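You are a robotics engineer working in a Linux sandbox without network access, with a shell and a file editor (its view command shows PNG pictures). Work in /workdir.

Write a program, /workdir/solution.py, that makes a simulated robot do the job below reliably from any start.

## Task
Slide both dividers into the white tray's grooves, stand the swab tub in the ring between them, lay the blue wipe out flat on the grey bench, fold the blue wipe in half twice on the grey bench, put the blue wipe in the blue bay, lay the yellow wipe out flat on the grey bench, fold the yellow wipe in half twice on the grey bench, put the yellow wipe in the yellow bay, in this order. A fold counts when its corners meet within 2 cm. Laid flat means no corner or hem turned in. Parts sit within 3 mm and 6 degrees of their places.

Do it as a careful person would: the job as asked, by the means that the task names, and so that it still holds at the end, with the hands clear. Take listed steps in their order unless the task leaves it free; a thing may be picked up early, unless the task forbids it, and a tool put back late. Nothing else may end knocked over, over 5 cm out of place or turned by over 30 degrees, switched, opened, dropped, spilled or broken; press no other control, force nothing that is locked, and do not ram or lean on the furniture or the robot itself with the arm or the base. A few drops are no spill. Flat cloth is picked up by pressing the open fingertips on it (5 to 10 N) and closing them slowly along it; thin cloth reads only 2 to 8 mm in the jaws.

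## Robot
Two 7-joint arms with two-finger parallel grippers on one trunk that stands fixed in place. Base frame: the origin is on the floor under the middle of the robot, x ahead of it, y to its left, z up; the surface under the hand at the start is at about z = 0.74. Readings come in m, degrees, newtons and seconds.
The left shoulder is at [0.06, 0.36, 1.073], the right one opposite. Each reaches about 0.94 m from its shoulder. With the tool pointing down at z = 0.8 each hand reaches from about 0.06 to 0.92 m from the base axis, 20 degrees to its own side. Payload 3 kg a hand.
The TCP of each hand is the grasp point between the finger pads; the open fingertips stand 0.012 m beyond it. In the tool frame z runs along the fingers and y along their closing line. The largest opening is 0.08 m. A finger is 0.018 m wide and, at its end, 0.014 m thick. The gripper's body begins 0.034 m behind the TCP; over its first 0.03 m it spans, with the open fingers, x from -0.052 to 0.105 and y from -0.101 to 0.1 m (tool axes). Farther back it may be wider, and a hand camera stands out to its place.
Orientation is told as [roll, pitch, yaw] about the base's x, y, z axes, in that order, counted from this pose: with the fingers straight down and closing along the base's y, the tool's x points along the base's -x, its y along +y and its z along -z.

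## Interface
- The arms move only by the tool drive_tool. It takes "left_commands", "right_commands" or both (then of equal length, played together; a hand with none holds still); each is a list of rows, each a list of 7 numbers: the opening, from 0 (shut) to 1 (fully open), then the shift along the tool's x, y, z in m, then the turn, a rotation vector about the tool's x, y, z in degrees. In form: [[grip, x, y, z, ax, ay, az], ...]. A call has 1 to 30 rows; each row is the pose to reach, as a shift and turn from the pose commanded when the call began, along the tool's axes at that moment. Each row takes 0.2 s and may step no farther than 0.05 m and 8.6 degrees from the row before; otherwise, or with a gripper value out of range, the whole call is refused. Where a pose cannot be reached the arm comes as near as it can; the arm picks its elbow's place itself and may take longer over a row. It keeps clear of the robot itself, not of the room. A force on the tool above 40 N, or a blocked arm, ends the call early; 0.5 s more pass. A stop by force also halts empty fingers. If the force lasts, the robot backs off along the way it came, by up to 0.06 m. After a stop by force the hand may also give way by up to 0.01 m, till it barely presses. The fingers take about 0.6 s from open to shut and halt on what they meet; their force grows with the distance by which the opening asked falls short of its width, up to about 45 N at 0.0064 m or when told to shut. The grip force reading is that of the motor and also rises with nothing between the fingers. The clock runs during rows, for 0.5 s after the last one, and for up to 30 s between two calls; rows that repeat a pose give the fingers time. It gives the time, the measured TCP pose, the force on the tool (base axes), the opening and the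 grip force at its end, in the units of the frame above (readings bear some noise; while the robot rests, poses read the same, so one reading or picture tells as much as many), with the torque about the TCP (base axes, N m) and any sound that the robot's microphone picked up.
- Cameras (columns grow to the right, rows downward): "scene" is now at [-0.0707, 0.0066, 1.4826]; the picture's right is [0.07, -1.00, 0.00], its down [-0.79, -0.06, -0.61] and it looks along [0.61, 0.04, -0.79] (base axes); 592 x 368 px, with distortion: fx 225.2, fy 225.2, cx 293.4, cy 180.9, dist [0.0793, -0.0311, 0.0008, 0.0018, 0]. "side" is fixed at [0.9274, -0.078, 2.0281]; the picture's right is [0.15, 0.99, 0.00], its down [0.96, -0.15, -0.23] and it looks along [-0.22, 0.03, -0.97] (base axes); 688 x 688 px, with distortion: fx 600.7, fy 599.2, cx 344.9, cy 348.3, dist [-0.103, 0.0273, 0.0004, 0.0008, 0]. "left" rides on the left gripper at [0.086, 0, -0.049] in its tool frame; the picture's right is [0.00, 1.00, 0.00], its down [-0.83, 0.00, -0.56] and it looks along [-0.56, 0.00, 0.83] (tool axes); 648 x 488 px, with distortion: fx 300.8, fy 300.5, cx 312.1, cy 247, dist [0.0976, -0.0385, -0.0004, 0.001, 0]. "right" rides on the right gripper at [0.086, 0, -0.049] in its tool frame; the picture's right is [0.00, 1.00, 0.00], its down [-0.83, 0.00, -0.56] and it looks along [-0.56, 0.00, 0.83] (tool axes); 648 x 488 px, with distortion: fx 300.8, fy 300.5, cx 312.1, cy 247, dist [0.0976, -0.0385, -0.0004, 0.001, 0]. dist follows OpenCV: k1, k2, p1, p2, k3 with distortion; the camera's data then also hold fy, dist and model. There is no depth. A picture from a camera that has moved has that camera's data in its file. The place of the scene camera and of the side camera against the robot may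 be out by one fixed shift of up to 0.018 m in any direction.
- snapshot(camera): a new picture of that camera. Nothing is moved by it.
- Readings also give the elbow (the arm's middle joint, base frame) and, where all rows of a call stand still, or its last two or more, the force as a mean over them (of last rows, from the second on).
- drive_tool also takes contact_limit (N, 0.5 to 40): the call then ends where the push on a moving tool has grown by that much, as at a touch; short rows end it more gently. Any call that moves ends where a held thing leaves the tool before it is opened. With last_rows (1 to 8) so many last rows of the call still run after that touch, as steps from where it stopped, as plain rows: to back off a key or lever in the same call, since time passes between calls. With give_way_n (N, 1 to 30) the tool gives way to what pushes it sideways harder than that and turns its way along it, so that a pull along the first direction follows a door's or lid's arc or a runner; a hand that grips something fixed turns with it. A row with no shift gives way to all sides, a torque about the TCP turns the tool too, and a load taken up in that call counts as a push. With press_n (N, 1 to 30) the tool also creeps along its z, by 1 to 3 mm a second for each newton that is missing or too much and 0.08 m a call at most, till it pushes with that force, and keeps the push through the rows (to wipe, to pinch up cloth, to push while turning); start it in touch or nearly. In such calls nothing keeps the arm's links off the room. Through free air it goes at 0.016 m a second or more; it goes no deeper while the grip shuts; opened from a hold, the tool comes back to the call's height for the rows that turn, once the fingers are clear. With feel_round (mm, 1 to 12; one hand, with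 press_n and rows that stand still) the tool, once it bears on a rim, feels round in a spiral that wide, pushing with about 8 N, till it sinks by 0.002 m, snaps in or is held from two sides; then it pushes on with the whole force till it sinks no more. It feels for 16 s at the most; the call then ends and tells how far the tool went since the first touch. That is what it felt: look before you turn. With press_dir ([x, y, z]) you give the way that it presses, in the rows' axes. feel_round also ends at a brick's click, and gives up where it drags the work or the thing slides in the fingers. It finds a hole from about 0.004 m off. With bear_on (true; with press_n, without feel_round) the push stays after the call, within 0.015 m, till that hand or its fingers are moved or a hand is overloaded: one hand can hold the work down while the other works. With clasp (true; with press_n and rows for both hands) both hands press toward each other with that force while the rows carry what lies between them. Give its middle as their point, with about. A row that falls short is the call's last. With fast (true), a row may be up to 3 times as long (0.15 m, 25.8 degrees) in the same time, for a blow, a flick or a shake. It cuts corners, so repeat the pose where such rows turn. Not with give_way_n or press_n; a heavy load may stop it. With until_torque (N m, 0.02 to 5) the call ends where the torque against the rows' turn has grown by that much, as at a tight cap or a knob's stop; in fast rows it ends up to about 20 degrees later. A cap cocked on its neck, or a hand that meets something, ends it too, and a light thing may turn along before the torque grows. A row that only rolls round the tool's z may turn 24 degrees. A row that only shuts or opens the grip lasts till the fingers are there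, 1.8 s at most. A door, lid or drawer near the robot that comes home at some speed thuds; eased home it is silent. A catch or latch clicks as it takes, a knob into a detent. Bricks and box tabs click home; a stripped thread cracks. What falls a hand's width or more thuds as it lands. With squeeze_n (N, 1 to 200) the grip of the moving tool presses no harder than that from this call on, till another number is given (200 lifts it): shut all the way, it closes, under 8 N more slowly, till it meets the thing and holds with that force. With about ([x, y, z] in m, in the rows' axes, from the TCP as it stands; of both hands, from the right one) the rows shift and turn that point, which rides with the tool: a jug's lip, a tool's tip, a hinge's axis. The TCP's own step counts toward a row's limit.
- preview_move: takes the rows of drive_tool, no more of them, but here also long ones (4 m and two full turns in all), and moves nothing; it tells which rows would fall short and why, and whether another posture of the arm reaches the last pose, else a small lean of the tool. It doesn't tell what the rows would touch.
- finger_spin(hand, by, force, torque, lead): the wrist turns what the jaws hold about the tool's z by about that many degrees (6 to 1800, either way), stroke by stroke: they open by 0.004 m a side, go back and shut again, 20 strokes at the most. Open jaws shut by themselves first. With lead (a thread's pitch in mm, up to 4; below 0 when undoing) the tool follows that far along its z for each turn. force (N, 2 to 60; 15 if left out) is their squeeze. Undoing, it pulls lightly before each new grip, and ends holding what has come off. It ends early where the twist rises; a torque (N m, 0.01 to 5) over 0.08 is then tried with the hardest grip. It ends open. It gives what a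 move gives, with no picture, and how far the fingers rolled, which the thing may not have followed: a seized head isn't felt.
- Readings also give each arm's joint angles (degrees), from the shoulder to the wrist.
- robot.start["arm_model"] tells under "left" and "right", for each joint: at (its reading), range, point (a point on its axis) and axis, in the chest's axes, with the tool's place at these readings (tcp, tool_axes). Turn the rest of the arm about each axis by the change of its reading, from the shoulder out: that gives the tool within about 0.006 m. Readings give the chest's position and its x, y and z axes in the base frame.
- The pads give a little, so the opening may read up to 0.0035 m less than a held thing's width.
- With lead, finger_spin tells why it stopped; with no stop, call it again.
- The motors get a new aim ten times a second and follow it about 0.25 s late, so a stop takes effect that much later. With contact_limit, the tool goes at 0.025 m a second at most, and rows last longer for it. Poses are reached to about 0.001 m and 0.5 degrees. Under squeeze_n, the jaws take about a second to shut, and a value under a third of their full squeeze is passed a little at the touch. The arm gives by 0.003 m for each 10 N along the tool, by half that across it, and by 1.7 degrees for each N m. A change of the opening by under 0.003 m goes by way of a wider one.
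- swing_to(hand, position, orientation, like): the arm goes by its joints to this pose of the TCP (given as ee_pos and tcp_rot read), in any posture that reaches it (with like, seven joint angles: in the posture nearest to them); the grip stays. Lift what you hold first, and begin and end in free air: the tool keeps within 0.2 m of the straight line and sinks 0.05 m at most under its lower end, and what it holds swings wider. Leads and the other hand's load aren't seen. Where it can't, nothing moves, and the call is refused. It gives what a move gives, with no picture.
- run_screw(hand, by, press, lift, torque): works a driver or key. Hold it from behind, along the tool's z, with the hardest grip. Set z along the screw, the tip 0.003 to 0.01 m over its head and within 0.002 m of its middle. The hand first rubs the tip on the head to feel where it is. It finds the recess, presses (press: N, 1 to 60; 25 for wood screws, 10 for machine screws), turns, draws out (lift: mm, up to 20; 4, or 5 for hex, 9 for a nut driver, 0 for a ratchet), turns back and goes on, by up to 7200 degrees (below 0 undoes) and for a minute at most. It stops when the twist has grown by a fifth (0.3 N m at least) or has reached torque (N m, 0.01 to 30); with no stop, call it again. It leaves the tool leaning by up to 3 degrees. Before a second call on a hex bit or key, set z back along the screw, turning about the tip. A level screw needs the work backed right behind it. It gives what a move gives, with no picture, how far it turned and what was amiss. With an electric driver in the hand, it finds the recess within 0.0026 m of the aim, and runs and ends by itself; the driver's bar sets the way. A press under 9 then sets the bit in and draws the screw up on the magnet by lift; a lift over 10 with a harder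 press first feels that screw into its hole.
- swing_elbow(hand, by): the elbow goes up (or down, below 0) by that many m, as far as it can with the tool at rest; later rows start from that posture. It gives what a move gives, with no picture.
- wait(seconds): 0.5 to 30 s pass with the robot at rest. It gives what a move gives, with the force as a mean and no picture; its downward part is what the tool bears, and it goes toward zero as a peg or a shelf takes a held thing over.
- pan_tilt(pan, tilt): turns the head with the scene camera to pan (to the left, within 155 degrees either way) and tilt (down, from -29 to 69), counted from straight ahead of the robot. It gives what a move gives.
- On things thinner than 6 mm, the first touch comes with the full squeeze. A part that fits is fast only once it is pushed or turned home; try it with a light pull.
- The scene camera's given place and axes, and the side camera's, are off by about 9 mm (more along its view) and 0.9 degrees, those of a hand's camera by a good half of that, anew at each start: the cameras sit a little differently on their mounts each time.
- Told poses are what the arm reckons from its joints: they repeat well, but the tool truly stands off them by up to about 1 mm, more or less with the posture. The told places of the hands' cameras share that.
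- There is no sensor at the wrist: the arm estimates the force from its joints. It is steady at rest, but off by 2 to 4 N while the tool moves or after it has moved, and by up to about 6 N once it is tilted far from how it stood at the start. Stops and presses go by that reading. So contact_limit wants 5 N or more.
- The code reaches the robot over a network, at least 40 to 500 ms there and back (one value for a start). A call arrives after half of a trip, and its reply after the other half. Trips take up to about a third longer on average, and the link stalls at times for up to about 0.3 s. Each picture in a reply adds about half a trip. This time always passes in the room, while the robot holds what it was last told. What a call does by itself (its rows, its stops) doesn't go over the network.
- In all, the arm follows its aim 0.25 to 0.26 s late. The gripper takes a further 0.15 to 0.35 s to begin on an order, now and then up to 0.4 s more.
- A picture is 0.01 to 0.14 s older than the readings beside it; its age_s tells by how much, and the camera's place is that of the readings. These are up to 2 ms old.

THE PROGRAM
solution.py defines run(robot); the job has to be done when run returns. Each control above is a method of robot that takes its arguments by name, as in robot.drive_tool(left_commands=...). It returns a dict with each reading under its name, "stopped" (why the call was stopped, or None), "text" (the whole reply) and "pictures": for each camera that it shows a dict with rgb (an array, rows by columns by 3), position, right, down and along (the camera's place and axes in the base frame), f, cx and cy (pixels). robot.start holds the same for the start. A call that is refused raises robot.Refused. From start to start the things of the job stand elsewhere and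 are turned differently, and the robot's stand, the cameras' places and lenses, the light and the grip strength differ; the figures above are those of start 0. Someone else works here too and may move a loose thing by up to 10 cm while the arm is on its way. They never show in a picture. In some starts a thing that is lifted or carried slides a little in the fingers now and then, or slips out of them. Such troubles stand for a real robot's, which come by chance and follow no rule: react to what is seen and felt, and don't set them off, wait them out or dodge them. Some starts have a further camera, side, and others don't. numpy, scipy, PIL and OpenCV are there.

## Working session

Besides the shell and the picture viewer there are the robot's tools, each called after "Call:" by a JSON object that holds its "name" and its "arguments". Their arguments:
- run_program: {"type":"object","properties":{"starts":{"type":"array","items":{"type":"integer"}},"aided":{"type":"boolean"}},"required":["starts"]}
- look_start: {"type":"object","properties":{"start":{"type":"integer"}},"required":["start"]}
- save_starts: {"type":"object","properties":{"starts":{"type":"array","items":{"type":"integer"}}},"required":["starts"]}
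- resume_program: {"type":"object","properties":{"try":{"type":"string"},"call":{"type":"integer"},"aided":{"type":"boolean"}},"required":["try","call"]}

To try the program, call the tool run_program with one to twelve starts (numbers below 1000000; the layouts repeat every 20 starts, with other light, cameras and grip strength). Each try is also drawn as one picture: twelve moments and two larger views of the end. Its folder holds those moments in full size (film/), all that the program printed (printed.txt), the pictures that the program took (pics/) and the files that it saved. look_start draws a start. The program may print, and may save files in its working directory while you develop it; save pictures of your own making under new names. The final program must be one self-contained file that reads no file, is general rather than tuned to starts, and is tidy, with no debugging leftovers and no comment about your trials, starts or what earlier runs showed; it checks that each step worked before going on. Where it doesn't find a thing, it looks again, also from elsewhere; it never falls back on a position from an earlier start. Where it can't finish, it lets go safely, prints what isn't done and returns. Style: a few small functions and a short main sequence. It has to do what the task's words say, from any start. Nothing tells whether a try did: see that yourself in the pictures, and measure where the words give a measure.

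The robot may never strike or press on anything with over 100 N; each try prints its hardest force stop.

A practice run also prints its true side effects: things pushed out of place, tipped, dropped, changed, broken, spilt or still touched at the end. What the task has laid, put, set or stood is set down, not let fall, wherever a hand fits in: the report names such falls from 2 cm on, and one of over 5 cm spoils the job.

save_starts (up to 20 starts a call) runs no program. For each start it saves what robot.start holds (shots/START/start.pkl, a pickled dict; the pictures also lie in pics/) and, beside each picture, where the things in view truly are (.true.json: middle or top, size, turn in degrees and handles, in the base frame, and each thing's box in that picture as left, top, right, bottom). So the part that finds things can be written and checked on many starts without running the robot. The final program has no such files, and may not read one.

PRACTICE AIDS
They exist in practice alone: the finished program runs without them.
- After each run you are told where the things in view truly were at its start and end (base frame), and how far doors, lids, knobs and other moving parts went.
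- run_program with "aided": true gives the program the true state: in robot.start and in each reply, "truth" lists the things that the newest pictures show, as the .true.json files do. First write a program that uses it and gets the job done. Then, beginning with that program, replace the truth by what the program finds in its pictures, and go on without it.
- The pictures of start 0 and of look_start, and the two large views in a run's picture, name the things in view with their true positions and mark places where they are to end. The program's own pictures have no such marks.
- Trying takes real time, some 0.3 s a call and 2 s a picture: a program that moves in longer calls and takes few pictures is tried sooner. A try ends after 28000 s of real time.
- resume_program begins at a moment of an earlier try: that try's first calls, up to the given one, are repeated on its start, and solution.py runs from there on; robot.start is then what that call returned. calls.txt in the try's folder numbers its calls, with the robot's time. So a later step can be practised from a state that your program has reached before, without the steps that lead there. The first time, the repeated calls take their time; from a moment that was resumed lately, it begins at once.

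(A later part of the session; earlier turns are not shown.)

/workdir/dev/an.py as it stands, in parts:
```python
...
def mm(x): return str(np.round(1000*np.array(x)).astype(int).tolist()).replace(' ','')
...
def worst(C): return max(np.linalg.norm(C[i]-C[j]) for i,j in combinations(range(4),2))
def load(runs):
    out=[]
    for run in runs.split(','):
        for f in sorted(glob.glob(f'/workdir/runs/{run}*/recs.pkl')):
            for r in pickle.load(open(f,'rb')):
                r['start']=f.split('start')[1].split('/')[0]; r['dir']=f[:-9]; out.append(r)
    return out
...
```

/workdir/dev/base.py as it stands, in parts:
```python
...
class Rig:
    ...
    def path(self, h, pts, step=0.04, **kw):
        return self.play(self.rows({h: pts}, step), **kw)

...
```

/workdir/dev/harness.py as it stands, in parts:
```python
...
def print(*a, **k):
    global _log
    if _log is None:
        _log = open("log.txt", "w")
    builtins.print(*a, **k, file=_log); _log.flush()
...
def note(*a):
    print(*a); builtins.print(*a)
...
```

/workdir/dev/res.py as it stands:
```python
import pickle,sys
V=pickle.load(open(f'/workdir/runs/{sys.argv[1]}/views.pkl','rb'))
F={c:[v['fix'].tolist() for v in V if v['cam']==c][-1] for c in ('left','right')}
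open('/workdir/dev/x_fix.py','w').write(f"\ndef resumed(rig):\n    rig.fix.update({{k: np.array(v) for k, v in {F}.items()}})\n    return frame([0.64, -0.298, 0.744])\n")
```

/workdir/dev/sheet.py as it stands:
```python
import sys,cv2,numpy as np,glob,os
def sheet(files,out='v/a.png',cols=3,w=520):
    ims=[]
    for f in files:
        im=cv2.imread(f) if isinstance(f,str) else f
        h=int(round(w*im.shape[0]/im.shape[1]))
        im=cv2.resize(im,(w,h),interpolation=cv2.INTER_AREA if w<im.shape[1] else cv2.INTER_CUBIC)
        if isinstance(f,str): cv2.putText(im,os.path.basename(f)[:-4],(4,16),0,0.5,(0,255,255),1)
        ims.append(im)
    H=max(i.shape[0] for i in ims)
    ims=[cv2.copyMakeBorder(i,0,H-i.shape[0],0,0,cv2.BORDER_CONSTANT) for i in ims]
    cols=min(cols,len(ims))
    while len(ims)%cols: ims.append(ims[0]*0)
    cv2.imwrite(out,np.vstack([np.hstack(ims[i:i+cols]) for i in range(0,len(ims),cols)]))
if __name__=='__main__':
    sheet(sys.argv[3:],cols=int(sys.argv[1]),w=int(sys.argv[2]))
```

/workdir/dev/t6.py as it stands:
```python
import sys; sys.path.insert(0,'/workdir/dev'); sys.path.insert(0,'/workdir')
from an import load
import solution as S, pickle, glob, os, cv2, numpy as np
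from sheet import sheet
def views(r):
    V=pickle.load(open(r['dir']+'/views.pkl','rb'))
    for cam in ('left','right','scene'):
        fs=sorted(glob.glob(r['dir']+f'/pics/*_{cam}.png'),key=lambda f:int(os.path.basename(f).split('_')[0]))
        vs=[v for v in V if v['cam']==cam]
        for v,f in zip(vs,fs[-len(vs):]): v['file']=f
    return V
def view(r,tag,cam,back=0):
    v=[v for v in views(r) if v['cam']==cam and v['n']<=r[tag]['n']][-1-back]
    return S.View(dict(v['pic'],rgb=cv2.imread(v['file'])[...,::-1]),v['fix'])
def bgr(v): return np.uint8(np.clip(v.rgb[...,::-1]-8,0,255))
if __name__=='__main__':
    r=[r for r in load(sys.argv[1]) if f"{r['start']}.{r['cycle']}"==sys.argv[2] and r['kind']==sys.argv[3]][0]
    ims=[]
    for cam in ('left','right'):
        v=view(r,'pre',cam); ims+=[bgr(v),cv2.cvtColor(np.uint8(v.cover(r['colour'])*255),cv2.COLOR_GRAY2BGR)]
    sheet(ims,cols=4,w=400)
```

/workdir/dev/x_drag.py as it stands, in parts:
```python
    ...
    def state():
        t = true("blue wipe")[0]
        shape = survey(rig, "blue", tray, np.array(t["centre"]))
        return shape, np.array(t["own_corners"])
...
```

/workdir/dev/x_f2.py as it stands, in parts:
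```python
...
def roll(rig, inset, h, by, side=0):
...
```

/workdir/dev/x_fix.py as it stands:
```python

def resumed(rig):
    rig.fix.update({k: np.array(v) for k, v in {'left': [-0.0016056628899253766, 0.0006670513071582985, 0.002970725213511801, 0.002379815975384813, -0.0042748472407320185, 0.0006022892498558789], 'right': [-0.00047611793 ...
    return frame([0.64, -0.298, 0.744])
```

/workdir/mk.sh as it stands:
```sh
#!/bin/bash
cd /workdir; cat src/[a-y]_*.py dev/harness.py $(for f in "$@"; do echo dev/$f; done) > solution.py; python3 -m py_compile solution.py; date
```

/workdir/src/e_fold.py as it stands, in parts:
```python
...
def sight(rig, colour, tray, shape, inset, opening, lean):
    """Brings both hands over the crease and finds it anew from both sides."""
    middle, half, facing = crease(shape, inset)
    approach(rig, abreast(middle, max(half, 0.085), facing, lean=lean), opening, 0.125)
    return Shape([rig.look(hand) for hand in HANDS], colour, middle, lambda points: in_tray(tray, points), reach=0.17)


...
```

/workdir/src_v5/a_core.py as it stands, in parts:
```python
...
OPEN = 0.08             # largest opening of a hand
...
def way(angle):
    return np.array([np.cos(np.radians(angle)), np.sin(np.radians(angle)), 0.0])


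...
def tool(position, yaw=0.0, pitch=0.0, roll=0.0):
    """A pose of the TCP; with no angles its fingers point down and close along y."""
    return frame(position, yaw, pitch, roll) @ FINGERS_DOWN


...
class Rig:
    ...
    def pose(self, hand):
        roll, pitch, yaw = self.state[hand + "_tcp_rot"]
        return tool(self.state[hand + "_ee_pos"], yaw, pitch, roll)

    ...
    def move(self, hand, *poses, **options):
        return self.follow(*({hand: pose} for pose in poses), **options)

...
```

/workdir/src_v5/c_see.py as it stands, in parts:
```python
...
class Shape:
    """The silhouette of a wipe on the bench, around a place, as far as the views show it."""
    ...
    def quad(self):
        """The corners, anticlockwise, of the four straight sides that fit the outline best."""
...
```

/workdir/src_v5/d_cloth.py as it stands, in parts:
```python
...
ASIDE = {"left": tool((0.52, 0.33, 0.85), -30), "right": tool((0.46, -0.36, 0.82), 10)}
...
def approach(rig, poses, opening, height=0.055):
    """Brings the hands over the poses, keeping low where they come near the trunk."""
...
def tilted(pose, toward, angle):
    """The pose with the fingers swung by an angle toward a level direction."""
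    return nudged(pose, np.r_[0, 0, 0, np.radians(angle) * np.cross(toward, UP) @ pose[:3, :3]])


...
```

View /workdir/v/a.png

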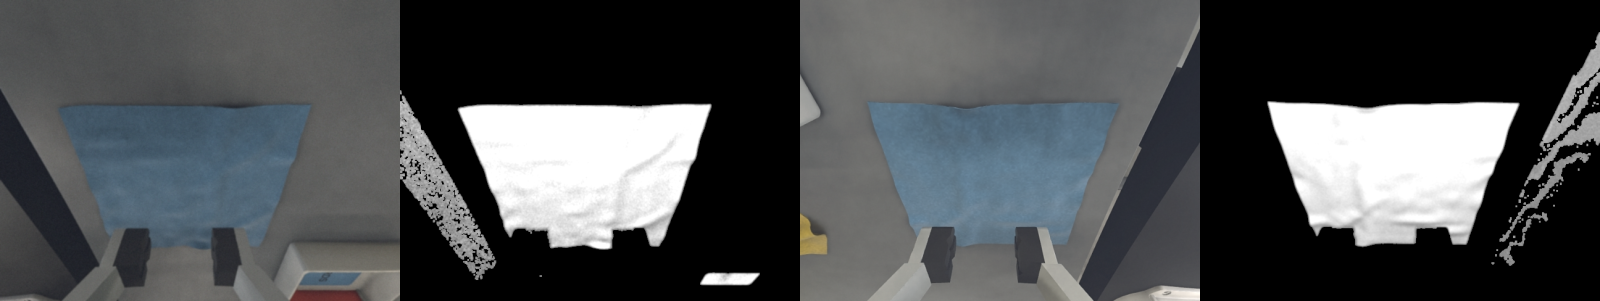

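```bash
cd /workdir; cat > dev/t7.py <<'EOF'
from t6 import *
ims=[]
for who in ('114.0','112.0','122.0'):
    r=[r for r in load('045') if f"{r['start']}.{r['cycle']}"==who and r['kind']=='F1'][0]
    vs=[view(r,'pre',c) for c in ('left','right')]
    s=S.Shape(vs,'blue',r['far']['quad'].mean(0),reach=0.17)
    print(s.quad(), r['pre']['quad'], r['pre']['poses']['left'][:3,3], r['pre']['poses']['right'][:3,3])
    ims.append(np.dstack([s.mask*255,s.seen*100,s.seen*100]).astype(np.uint8))
sheet(ims,cols=3,w=300)
EOF
cd dev; python3 t7.py | head -9
```

```text
[[ 0.2625 -0.0002  0.74  ]
 [ 0.2601 -0.1123  0.74  ]
 [ 0.4999 -0.1173  0.74  ]
 [ 0.5067 -0.0037  0.74  ]] [[ 0.2625 -0.0002  0.74  ]
 [ 0.2601 -0.1123  0.74  ]
 [ 0.4999 -0.1173  0.74  ]
 [ 0.5067 -0.0037  0.74  ]] [0.3876 0.1092 0.8792] [ 0.3823 -0.0904  0.8788]
[[ 0.5069  0.1448  0.74  ]
 [ 0.2709  0.1212  0.74  ]
```

View /workdir/v/a.png

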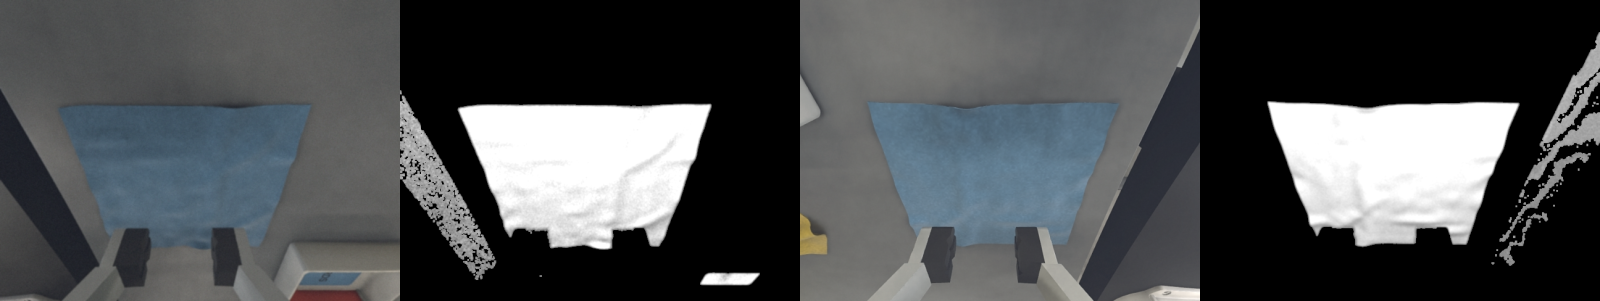

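```bash
cd /workdir; sed -i 's/abreast(middle, max(half, 0.085), facing, lean=lean)/abreast(middle, 0.083, facing, lean=lean)/; s/    middle, half, facing = crease(shape, inset)/    middle, _, facing = crease(shape, inset)/' src/e_fold.py
cat > dev/x_t.py <<'EOF'

def experiment(rig):
    tray = resumed(rig)
    approach(rig, {"left": ASIDE["left"]}, OPEN, 0.1)
    for y, a, side in ((-0.1, 0, 90), (0.0, 30, 90), (0.1, 45, 90), (0.0, 45, -90), (0.12, 60, -90), (-0.1, 30, -90)):
        rig.move("right", tool((0.33, y, 0.82), a + side))
        for t in (0, 30, 45, 60, 75):
            goal = tilted(tool((0.21, y, 0.80 if t == 0 else 0.785), a + side), way(a), t)
            rig.move("right", goal)
            err = np.linalg.inv(goal) @ rig.pose("right")
            e = np.linalg.norm(err[:3, 3]), np.degrees(Rotation.from_matrix(err[:3, :3]).magnitude())
            note(y, a, side, t, "err", round(e[0], 3), round(e[1]), "elbow", rig.state["right_elbow"], np.int32(rig.state["right_joint angles"]))
            if e[0] > 0.01 or e[1] > 3: break
        rig.robot.snapshot(camera="side"); rig.robot.snapshot(camera="right")
        rig.move("right", tool((0.23, y, 0.82), a + side), tool((0.4, -0.1, 0.85), 45))
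EOF
./mk.sh x_fix.py x_t.py
```

```text
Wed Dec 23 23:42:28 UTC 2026
```

Call:
{"name": "resume_program", "arguments": {"try": "034_start66", "call": 93, "aided": true}}

```text
start 66: the program ran to its end; ended at 242 s after 46 calls; force stops 0; side effects: none; picture: runs/046_start66/film.png
truly, at the start (base frame, m): red divider middle [0.793, -0.316, 0.774], turned -111.0 degrees; red divider middle [0.834, -0.332, 0.774], turned -111.0 degrees; swab tub middle [0.868, -0.104, 0.785], turned -23.0 degrees; blue wipe middle [0.686, 0.41, 0.756], its own corners [[0.635, 0.464, 0.741], [0.609, 0.399, 0.741], [0.679, 0.289, 0.742], [0.781, 0.454, 0.745]], 35% lying open; grey bench top [0.62, 0.052, 0.74], turned -90.0 degrees; blue bay top [0.64, -0.187, 0.744], turned 180.0 degrees; yellow wipe middle [0.79, 0.094, 0.756], its own corners [[0.83, 0.068, 0.741], [0.836, 0.187, 0.741], [0.764, 0.176, 0.745], [0.741, -0.019, 0.745]], 37% lying open; yellow bay top [0.64, -0.409, 0.744], turned 180.0 degrees; white tray middle [0.64, -0.298, 0.762], turned 180.0 degrees
truly, at the end (base frame, m): red divider middle [0.793, -0.316, 0.774], turned -111.0 degrees; red divider middle [0.834, -0.332, 0.774], turned -111.0 degrees; swab tub middle [0.868, -0.104, 0.785], turned -23.0 degrees; blue wipe middle [0.686, 0.41, 0.756], its own corners [[0.635, 0.464, 0.741], [0.609, 0.399, 0.741], [0.679, 0.289, 0.742], [0.781, 0.454, 0.745]], 35% lying open; grey bench top [0.62, 0.052, 0.74], turned -90.0 degrees; blue bay top [0.64, -0.187, 0.744], turned 180.0 degrees; yellow wipe middle [0.394, 0.006, 0.744], its own corners [[0.454, -0.049, 0.742], [0.446, -0.049, 0.741], [0.454, -0.053, 0.745], [0.455, -0.051, 0.744]], 26% lying open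; yellow bay top [0.64, -0.409, 0.744], turned 180.0 degrees; white tray middle [0.64, -0.298, 0.762], turned 180.0 degrees
-0.1 0 90 0 err 0.001 0 elbow [0.1381, -0.2902, 1.382] [ 12   4  38 171 -29   5  -9]
-0.1 0 90 30 err 0.001 0 elbow [0.1309, -0.254, 1.374] [  44    8   18  163 -103   29   73]
-0.1 0 90 45 err 0.001 0 elbow [0.1209, -0.2327, 1.3679] [  51   11   23  164 -101   47   82]
-0.1 0 90 60 err 0.001 15 elbow [0.1209, -0.2327, 1.3679] [  51   11   23  164 -101   47   82]
0.0 30 90 0 err 0.001 0 elbow [0.1431, -0.239, 1.365] [ 45  12  17 156 -18  12 -38]
0.0 30 90 30 err 0.001 0 elbow [0.091, -0.1919, 1.3511] [  90   17  -23  148 -124   13   72]
0.0 30 90 45 err 0.0 0 elbow [0.074, -0.1938, 1.3539] [  94   16  -19  153 -127   33   82]
0.0 30 90 60 err 0.0 16 elbow [0.074, -0.1938, 1.3539] [  94   16  -19  153 -127   33   82]
0.1 45 90 0 err 0.0 0 elbow [0.154, -0.1939, 1.3379] [ 53  21  15 139 -16  20 -50]
0.1 45 90 30 err 0.001 0 elbow [-0.039, -0.1169, 1.2681] [127  44 -55 147 -37 -25  -8]
0.1 45 90 45 err 0.0 6 elbow [-0.0779, -0.1129, 1.2361] [132  50 -51 151 -10 -32 -23]
0.0 45 -90 0 err 0.001 1 elbow [0.0999, -0.2222, 1.366] [ 79  11  -9 157  11  11 103]
0.0 45 -90 30 err 0.001 0 elbow [-0.124, -0.172, 1.2659] [149  44 -55 147 143  15   9]
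0.0 45 -90 45 err 0.001 1 elbow [-0.2081, -0.209, 1.1812] [163  62 -58 149 164  21   9]
0.0 45 -90 60 err 0.001 16 elbow [-0.208, -0.2079, 1.1818] [163  62 -58 149 163  21   9]
0.12 60 -90 0 err 0.001 0 elbow [-0.024, -0.1401, 1.299] [126  35 -48 132  51  33  67]
0.12 60 -90 30 err 0.001 0 elbow [-0.0479, -0.1272, 1.2741] [127  40 -41 129 133  10  -3]
0.12 60 -90 45 err 0.0 7 elbow [-0.0981, -0.1341, 1.248] [138  47 -51 131 151  17 -12]
-0.1 30 -90 0 err 0.0 0 elbow [0.0601, -0.244, 1.3781] [122   8 -49 169  46   8  87]
-0.1 30 -90 30 err 0.0 0 elbow [-0.1611, -0.2049, 1.257] [159  46 -57 160 150  15  23]
-0.1 30 -90 45 err 0.002 8 elbow [-0.1872, -0.2161, 1.2309] [163  52 -56 159 163  14  16]
real 85 elbows [0.3919, -0.38]
```

```bash
cd /workdir; grep '!!' runs/046_start66/log.txt | sed 's/ F.*!! right hand out of reach, approached as far as the arm can//' | cut -c1-250; python3 - <<'EOF'
import pickle
s=pickle.load(open('/workdir/shots/0/start.pkl','rb'))
print([j['range'] for j in s['arm_model']['right']['joints']] if 'joints' in s['arm_model']['right'] else s['arm_model']['right'])
EOF
ls runs/046_start66/film | head -20; python3 - <<'EOF'
import sys,glob,cv2; sys.path.insert(0,'/workdir/dev')
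from sheet import sheet
fs=sorted(glob.glob('/workdir/runs/046_start66/film/*.png'))
sheet([cv2.imread(f) for f in fs[1:4]],cols=3,w=600)
EOF
```

```text
[6] t178.5  r:[0.2095,-0.1004,0.7849][-44.6,-0.3,89.9]: row 1 (row 1: the arm would meet the robot's body; short by 0.0 m and 8.0 degrees)
[14] t189.6  r:[0.2097,-0.0002,0.7853][-44.5,-0.1,120.1]: row 1 (row 1: the arm would meet the robot's body; short by 0.0 m and 8.0 degrees)
[21] t200.6  r:[0.2099,0.0998,0.7846][-38.9,0.1,135.0]: row 2 (row 2: joint 6 at its end (1 is at the shoulder); short by 0.001 m and 6.0 degrees)
[29] t213.7  r:[0.2109,0.0009,0.7852][43.6,-0.2,-45.0]: row 1 (row 1: joint 1, 5 at its end (1 is at the shoulder); short by 0.002 m and 8.0 degree
[36] t224.5  r:[0.21,0.1201,0.7851][38.0,0.0,-30.3]: row 2 (row 2: the arm would meet the robot's body; short by 0.0 m and 7.0 degrees)
[43] t236.3  r:[0.2115,-0.099,0.785][37.0,0.0,-59.8]: row 2 (row 2: joint 1, 5 at its end (1 is at the shoulder); short by 0.001 m and 8.0 degree
{'at': [8.09, 0.15, 6.68, 127.75, -0.03, 52.11, 14.77], 'range': [[-164.0, 164.0], [-99.0, 99.0], [-164.0, 164.0], [6.0, 174.0], [-164.0, 164.0], [-33.0, 179.0], [-209.0, 119.0]], 'point': [[0.06, -0.36, 0.0], [0.06, -0.36, 0.0], [0.0608, -0.3599, 0.316], [0.1406, -0.3388, 0.3158], [0.4826, -0.2486, 0.145], [0.4826, -0.2486, 0.145], [0.5676, -0.2262, 0.0379]], 'axis': [[0.0, 0.0, 1.0], [-0.1407, 0.99, 0.0], [0.0027, 0.0004, 1.0], [-0.255, 0.9669, 0.0003], [0.7629, 0.2014, -0.6144], [-0.2553, 0.9669, -0.0001], [-0.0003, -0.0001, -1.0]], 'slides': [False, False, False, False, False, False, False], 'tcp': [0.5676, -0.2262, -0.0621], 'tool_axes': [[-1.0, -0.0003, 0.0003], [-0.0003, 1.0, -0.0001], [-0.0003, -0.0001, -1.0]]}
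00_168s.png
01_178s.png
02_178s.png
03_188s.png
04_198s.png
05_198s.png
06_209s.png
07_209s.png
08_220s.png
09_233s.png
10_233s.png
11_242s.png
```

View /workdir/v/a.png

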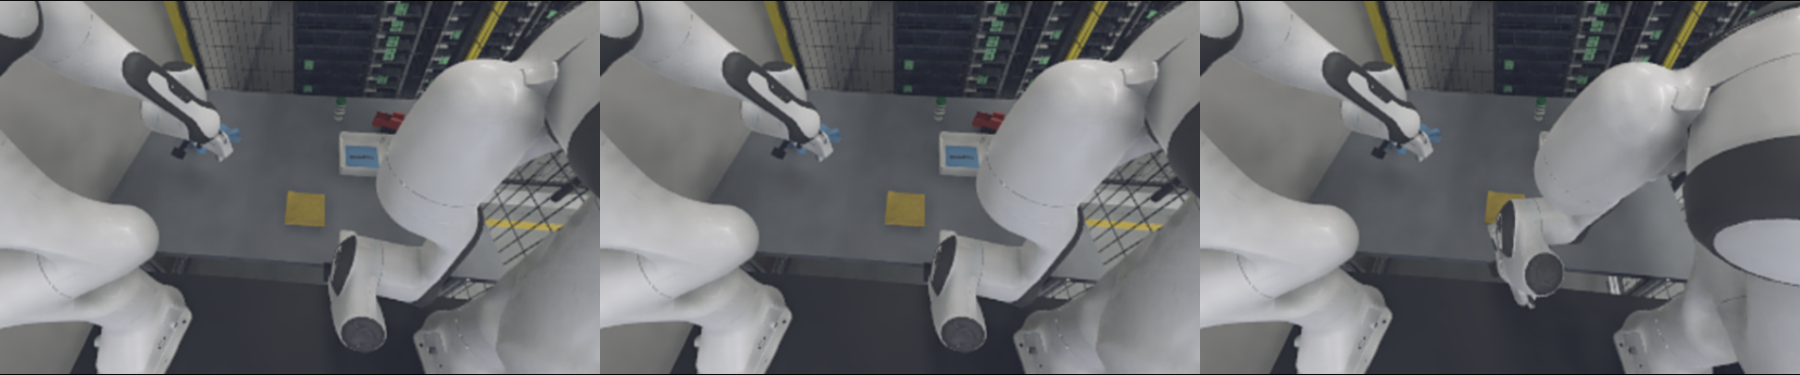

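```bash
cd /workdir; cat > dev/t8.py <<'EOF'
import sys; sys.path.insert(0,'/workdir/dev')
from an import *
R=load(sys.argv[1])
keys=sys.argv[3:]
groups={}
for r in R:
    if r['kind'] in sys.argv[2].split(',') and 'post' in r and worst(r['pre']['C'])<0.03: groups.setdefault((r['kind'],)+tuple(f"{k}={r['par'][k]}" for k in keys),[]).append(r)
for g,rs in sorted(groups.items()):
    print(g,len(rs))
    for t in [t for t,s in rs[0].items() if isinstance(s,dict) and 'C' in s and all(t in r for r in rs)]:
        X=[];W=[];T=[];O=[]
        for r in rs:
            s=r[t]; b=s.get('back',way(180)); A=np.array([b,np.cross(b,[0,0,1]),[0,0,1]]); C=s['C'][r['order']]
            X.append((C-C[3])[:3]@A.T); W.append(worst(C)); T.append(s['top']-.74); O.append(A@(C[3]-s['poses']['right'][:3,3]))
        X=np.array(X)
        print('  ',t,*[f"{n}{mm(X[...,i].mean(0))}±{mm(X[...,i].std(0).mean())}" for i,n in enumerate('dez')],'W',mm(np.mean(W)),'top',mm(np.mean(T)),'ob',mm(np.mean(O,0)),mm(sorted(W)) if t in('post','off') else '')
EOF
python3 dev/t8.py 045 hop,bay depth; python3 dev/t8.py 045 hop open | grep -v "pre\|shut\|held"; python3 dev/res.py 045_start115;  python3 - <<'EOF'
import sys; sys.path.insert(0,'/workdir/dev')
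from an import *
for r in load('045'):
    if r['cycle']==0 and r['kind'] in('hop','bay'): print(r['start'],r['kind'],r['pre']['n'],mm(worst(r['pre']['C'])),end=' | ')
EOF
```

```text
('bay', 'depth=0.022') 10
   pre d[4,3,1]±7 e[1,-3,-6]±7 z[7,3,3]±3 W 17 top 17 ob [78,-49,-203] 
   shut d[7,5,3]±8 e[-1,-1,-1]±2 z[16,8,5]±6 W 22 top 34 ob [7,0,-9] 
   held d[2,-1,3]±14 e[-3,-3,-1]±5 z[33,25,5]±33 W 39 top 191 ob [12,3,-26] 
   down d[12,11,6]±13 e[-3,-3,-6]±13 z[18,10,6]±7 W 28 top 42 ob [0,4,-11] 
   open d[11,9,4]±12 e[-3,-6,-10]±13 z[14,8,6]±5 W 25 top 36 ob [5,4,-15] 
   off d[11,10,4]±12 e[-4,-6,-10]±13 z[15,9,6]±6 W 26 top 34 ob [67,5,-88] [14,18,19,19,22,22,23,25,27,67]
   post d[15,14,6]±14 e[-1,-3,-11]±15 z[7,3,3]±3 W 26 top 27 ob [73,4,-249] [11,13,14,16,22,26,28,28,34,71]
('bay', 'depth=0.028') 11
   pre d[1,1,2]±2 e[0,-4,-6]±5 z[8,5,4]±2 W 13 top 18 ob [76,-47,-204] 
   shut d[5,4,4]±6 e[-3,-3,-1]±4 z[20,11,8]±5 W 23 top 36 ob [12,1,-6] 
   held d[5,4,4]±6 e[-2,-3,-1]±4 z[20,11,8]±5 W 23 top 195 ob [12,1,-6] 
   down d[7,6,5]±7 e[0,-2,-1]±4 z[21,13,9]±6 W 25 top 44 ob [11,1,-7] 
   open d[8,7,6]±6 e[1,0,-3]±4 z[18,12,9]±5 W 22 top 38 ob [14,-2,-11] 
   off d[8,7,6]±7 e[2,0,-4]±5 z[17,10,7]±6 W 21 top 33 ob [76,-1,-87] [11,11,16,17,21,21,22,23,30,30,34]
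   post d[10,10,10]±10 e[3,0,-3]±8 z[8,4,2]±4 W 18 top 24 ob [79,0,-248] [8,9,10,12,12,18,18,20,21,32,40]
('hop', 'depth=0.022') 10
   pre d[-1,1,0]±4 e[1,-10,-8]±7 z[7,3,2]±1 W 17 top 22 ob [83,-52,-203] 
   shut d[0,1,1]±4 e[1,1,1]±3 z[19,11,7]±7 W 21 top 31 ob [10,0,-9] 
   held d[1,2,1]±5 e[1,1,1]±3 z[20,12,7]±7 W 21 top 191 ob [10,0,-10] 
   down d[1,2,1]±5 e[1,1,1]±3 z[20,12,7]±7 W 22 top 39 ob [9,0,-10] 
   open d[2,2,1]±3 e[1,-4,-2]±4 z[15,9,6]±6 W 18 top 30 ob [13,1,-15] 
   off d[1,3,0]±4 e[1,-5,-3]±4 z[15,8,5]±6 W 18 top 23 ob [81,2,-93] [11,11,13,15,18,18,21,23,25,25]
   post d[1,3,0]±4 e[-1,-8,-5]±5 z[8,4,3]±2 W 13 top 18 ob [79,-46,-203] [7,9,11,11,12,13,14,14,15,21]
('hop', 'depth=0.028') 9
   pre d[2,2,6]±3 e[-5,-9,-13]±8 z[4,2,2]±1 W 18 top 20 ob [83,-48,-203] 
   shut d[4,0,2]±5 e[1,-1,-1]±3 z[21,13,10]±5 W 22 top 34 ob [11,1,-7] 
   held d[3,0,2]±5 e[1,-2,-1]±3 z[23,14,11]±6 W 24 top 193 ob [11,1,-8] 
   down d[4,0,2]±5 e[1,-1,-1]±3 z[21,14,10]±6 W 23 top 41 ob [11,1,-8] 
   open d[3,1,3]±3 e[0,-3,-5]±6 z[22,15,11]±6 W 24 top 34 ob [14,1,-14] 
   off d[2,0,2]±4 e[2,-1,-5]±6 z[19,14,9]±5 W 21 top 26 ob [81,0,-92] [17,17,20,20,20,22,25,25,26]
   post d[1,0,4]±5 e[2,0,-6]±7 z[8,5,4]±2 W 15 top 17 ob [77,-49,-203] [9,10,12,13,15,16,16,18,23]
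('hop', 'open=0.035') 12
   down d[3,0,1]±5 e[1,-1,0]±3 z[19,13,10]±6 W 21 top 40 ob [11,1,-8] 
   open d[3,1,3]±3 e[1,-3,-4]±6 z[20,14,10]±6 W 22 top 34 ob [14,1,-15] 
   off d[1,0,1]±4 e[2,-2,-4]±6 z[17,12,9]±6 W 20 top 25 ob [83,0,-92] [13,15,17,17,20,20,20,21,22,25,25,26]
   post d[0,0,2]±5 e[2,-2,-5]±6 z[8,5,5]±2 W 14 top 17 ob [80,-49,-203] [9,10,11,12,13,13,15,15,16,16,18,23]
('hop', 'open=0.055') 7
   down d[2,3,2]±5 e[2,1,0]±3 z[23,12,7]±7 W 24 top 40 ob [8,0,-11] 
   open d[2,3,2]±2 e[0,-5,-3]±4 z[16,8,5]±6 W 19 top 27 ob [14,2,-15] 
   off d[2,4,1]±3 e[-1,-5,-4]±3 z[16,9,4]±6 W 19 top 24 ob [78,3,-93] [11,11,18,18,23,25,25]
   post d[3,5,2]±4 e[-2,-7,-5]±5 z[7,3,2]±2 W 13 top 19 ob [76,-46,-203] [7,9,11,12,14,14,21]
112 hop 162 21 | 112 bay 186 14 | 115 hop 144 29 | 115 bay 168 18 | 116 hop 162 14 | 116 bay 186 7 | 117 hop 164 52 | 117 bay 187 29 | 118 hop 148 11 | 118 bay 171 13 | 119 hop 215 18 | 119 bay 238 11 | 120 hop 256 34 | 120 bay 280 15 | 121 hop 162 19 | 121 bay 186 9 | 122 hop 161 39 | 122 bay 184 35 | 130 hop 162 22 | 130 bay 185 14 | 133 hop 166 24 | 133 bay 189 21 | 
```

```bash
cd /workdir; cat > dev/t9.py <<'EOF'
import sys; sys.path.insert(0,'/workdir/dev')
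from an import *
import cv2
rows=[]
for r in load(sys.argv[1]):
    if r['kind'] in sys.argv[2:] and 'post' in r and 'quad' in r['post']:
        s=r['post']; q=s['quad']; C=s['C']
        if r['kind']=='F1':
            if not r['pairs']: continue
            W=max(np.linalg.norm(C[i]-C[j]) for i,j in r['pairs']); q=np.roll(q,-(q@way(45)).argmax(),0)
        else: W=worst(C); q=np.roll(q,-(q@way(135)).argmax(),0)
        sides=np.linalg.norm(q-np.roll(q,-1,0),axis=1)
        st=np.array([cv2.pointPolygonTest(np.float32(q[:,:2]),(float(p[0]),float(p[1])),True) for p in s['rim'][::3]])
        blunt=np.linalg.norm(q[:,None,:2]-s['rim'],axis=2).min(1)
        rows.append((W,f"{r['start']}.{r['cycle']} {r['kind']} W{mm(W)} {mm(sides)} dg{mm(np.linalg.norm(q[:2]-q[2:],axis=1))} sh{s['share']:.3f} st{mm([st.min(),st.max()])} bl{mm(blunt)}"))
for w,t in sorted(rows): print(t)
EOF
python3 dev/t9.py 042,045 F1 | awk 'NR%3==0 || NR>36'; python3 dev/t9.py 045 F2 hop
```

```text
107.1 F1 W4 [123,244,121,247] dg[274,274] sh0.504 st[-3,4] bl[4,0,1,5]
103.1 F1 W4 [122,244,123,247] dg[275,273] sh0.505 st[-2,3] bl[3,1,1,5]
122.1 F1 W5 [123,246,123,246] dg[274,276] sh0.508 st[-3,4] bl[3,1,1,6]
105.1 F1 W6 [122,242,122,246] dg[274,272] sh0.501 st[-2,2] bl[4,0,1,3]
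106.0 F1 W6 [121,243,124,247] dg[275,273] sh0.505 st[-2,3] bl[4,0,2,3]
119.1 F1 W6 [122,243,123,247] dg[274,274] sh0.505 st[-4,5] bl[3,1,0,6]
108.0 F1 W7 [121,244,122,251] dg[276,276] sh0.510 st[-4,2] bl[4,1,1,3]
111.0 F1 W8 [121,244,121,246] dg[272,274] sh0.500 st[-2,4] bl[1,0,0,4]
133.0 F1 W9 [121,246,125,249] dg[277,276] sh0.511 st[-3,3] bl[4,0,1,4]
101.0 F1 W9 [121,245,124,251] dg[275,278] sh0.511 st[-3,3] bl[4,0,1,4]
130.1 F1 W11 [121,245,122,250] dg[276,276] sh0.507 st[-2,4] bl[7,4,1,5]
109.1 F1 W12 [121,247,125,254] dg[281,277] sh0.517 st[-3,6] bl[8,0,2,3]
103.0 F1 W13 [123,243,122,250] dg[273,277] sh0.506 st[-2,4] bl[2,1,1,5]
102.0 F1 W13 [120,243,122,256] dg[278,276] sh0.507 st[-4,6] bl[7,2,3,6]
113.0 F1 W14 [123,240,119,257] dg[272,280] sh0.503 st[-1,5] bl[5,1,6,6]
102.1 F1 W15 [121,242,120,254] dg[277,275] sh0.503 st[-3,7] bl[4,0,2,10]
108.1 F1 W28 [120,246,127,256] dg[278,281] sh0.521 st[-6,9] bl[3,1,1,11]
104.0 F1 W30 [121,247,129,256] dg[277,285] sh0.527 st[-7,9] bl[4,0,1,12]
117.0 F1 W32 [118,241,138,260] dg[278,284] sh0.529 st[-6,14] bl[2,0,0,18]
107.0 F1 W43 [120,253,139,260] dg[291,283] sh0.550 st[-5,14] bl[3,1,8,14]
122.0 F1 W45 [135,246,119,245] dg[276,277] sh0.526 st[-5,5] bl[3,8,1,3]
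105.0 F1 W51 [131,247,123,245] dg[274,280] sh0.528 st[-11,7] bl[4,11,3,4]
114.0 F1 W173 [182,120,95,111] dg[172,178] sh0.269 st[-31,28] bl[8,10,4,9]
121.1 F2 W7 [126,124,126,126] dg[177,178] sh0.266 st[-1,3] bl[4,1,1,2]
116.0 hop W7 [115,118,127,122] dg[174,166] sh0.245 st[-2,3] bl[1,1,5,3]
121.1 hop W9 [126,123,125,122] dg[177,173] sh0.258 st[-1,3] bl[4,1,2,2]
118.1 F2 W9 [126,125,125,109] dg[174,169] sh0.247 st[-3,4] bl[3,2,3,1]
121.0 hop W9 [120,125,124,124] dg[177,172] sh0.255 st[-2,6] bl[4,3,7,3]
117.1 hop W10 [125,122,126,118] dg[175,172] sh0.255 st[-4,2] bl[1,2,3,2]
120.1 F2 W10 [126,120,125,125] dg[173,178] sh0.259 st[-2,4] bl[2,3,6,3]
133.1 F2 W10 [127,116,125,126] dg[170,179] sh0.258 st[-2,2] bl[2,2,3,2]
117.1 F2 W11 [126,124,124,127] dg[177,178] sh0.266 st[-1,2] bl[3,1,2,2]
120.1 hop W11 [116,114,130,123] dg[173,168] sh0.246 st[-3,3] bl[1,3,5,3]
118.0 F2 W11 [126,124,125,125] dg[174,180] sh0.264 st[-1,1] bl[2,2,2,2]
119.0 hop W11 [125,116,125,123] dg[174,172] sh0.249 st[-2,6] bl[4,6,10,2]
112.1 hop W12 [126,120,123,123] dg[171,177] sh0.255 st[-2,4] bl[0,3,5,2]
118.1 hop W12 [124,123,126,109] dg[172,169] sh0.245 st[-2,2] bl[0,3,2,1]
115.1 hop W13 [119,122,127,126] dg[177,173] sh0.258 st[-4,3] bl[5,2,4,3]
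118.0 hop W13 [123,120,126,125] dg[173,176] sh0.259 st[-2,2] bl[1,2,3,3]
112.1 F2 W13 [125,118,124,126] dg[171,178] sh0.256 st[-2,4] bl[3,2,6,1]
130.0 hop W14 [125,126,123,125] dg[176,177] sh0.263 st[-1,2] bl[1,1,2,3]
116.0 F2 W14 [125,125,123,127] dg[180,173] sh0.263 st[-2,5] bl[8,2,3,1]
112.0 hop W14 [126,122,122,129] dg[173,180] sh0.263 st[-2,3] bl[3,4,1,3]
122.1 hop W15 [127,123,126,123] dg[173,179] sh0.261 st[-2,4] bl[4,5,3,2]
120.0 hop W15 [126,124,122,128] dg[180,174] sh0.264 st[-2,4] bl[6,1,3,2]
116.1 hop W15 [122,122,124,129] dg[175,177] sh0.260 st[-3,3] bl[4,3,2,3]
119.1 hop W16 [124,122,124,125] dg[179,171] sh0.258 st[-2,5] bl[7,1,3,1]
130.1 hop W16 [122,123,124,127] dg[178,173] sh0.260 st[-1,5] bl[7,1,3,2]
119.0 F2 W18 [124,119,125,125] dg[173,176] sh0.255 st[-2,6] bl[4,3,9,3]
115.0 hop W18 [132,133,122,124] dg[178,184] sh0.271 st[-4,15] bl[1,18,1,2]
121.0 F2 W19 [125,125,125,129] dg[181,175] sh0.266 st[-1,7] bl[8,3,4,3]
115.1 F2 W19 [125,124,126,133] dg[184,175] sh0.270 st[-1,9] bl[12,1,3,3]
122.1 F2 W21 [133,124,123,127] dg[183,176] sh0.269 st[-2,11] bl[13,4,1,0]
112.0 F2 W21 [126,122,124,133] dg[180,177] sh0.268 st[-1,6] bl[8,1,2,3]
133.0 hop W21 [129,129,125,139] dg[183,185] sh0.283 st[-1,8] bl[9,7,2,3]
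119.1 F2 W21 [126,124,126,133] dg[183,177] sh0.271 st[-2,11] bl[14,1,2,3]
130.0 F2 W22 [126,127,123,128] dg[179,177] sh0.267 st[-1,3] bl[5,0,2,3]
133.1 hop W23 [120,119,131,109] dg[172,167] sh0.243 st[-3,3] bl[0,3,4,2]
133.0 F2 W24 [122,123,127,141] dg[184,179] sh0.273 st[-2,10] bl[12,0,7,3]
116.1 F2 W24 [125,123,125,138] dg[183,178] sh0.273 st[-1,10] bl[11,2,2,2]
130.1 F2 W25 [126,122,124,139] dg[186,175] sh0.271 st[-4,13] bl[16,0,2,2]
115.0 F2 W29 [141,127,121,127] dg[179,186] sh0.276 st[-2,15] bl[6,18,1,0]
117.0 hop W29 [121,128,134,125] dg[182,178] sh0.270 st[-2,6] bl[0,3,10,2]
120.0 F2 W34 [133,126,121,137] dg[189,176] sh0.276 st[-2,13] bl[17,3,2,1]
122.0 hop W35 [136,124,138,120] dg[181,184] sh0.279 st[-2,3] bl[0,5,5,4]
122.0 F2 W39 [136,126,136,126] dg[186,184] sh0.288 st[-5,5] bl[7,3,6,2]
117.0 F2 W52 [135,123,130,132] dg[180,187] sh0.284 st[-8,7] bl[4,10,6,3]
```

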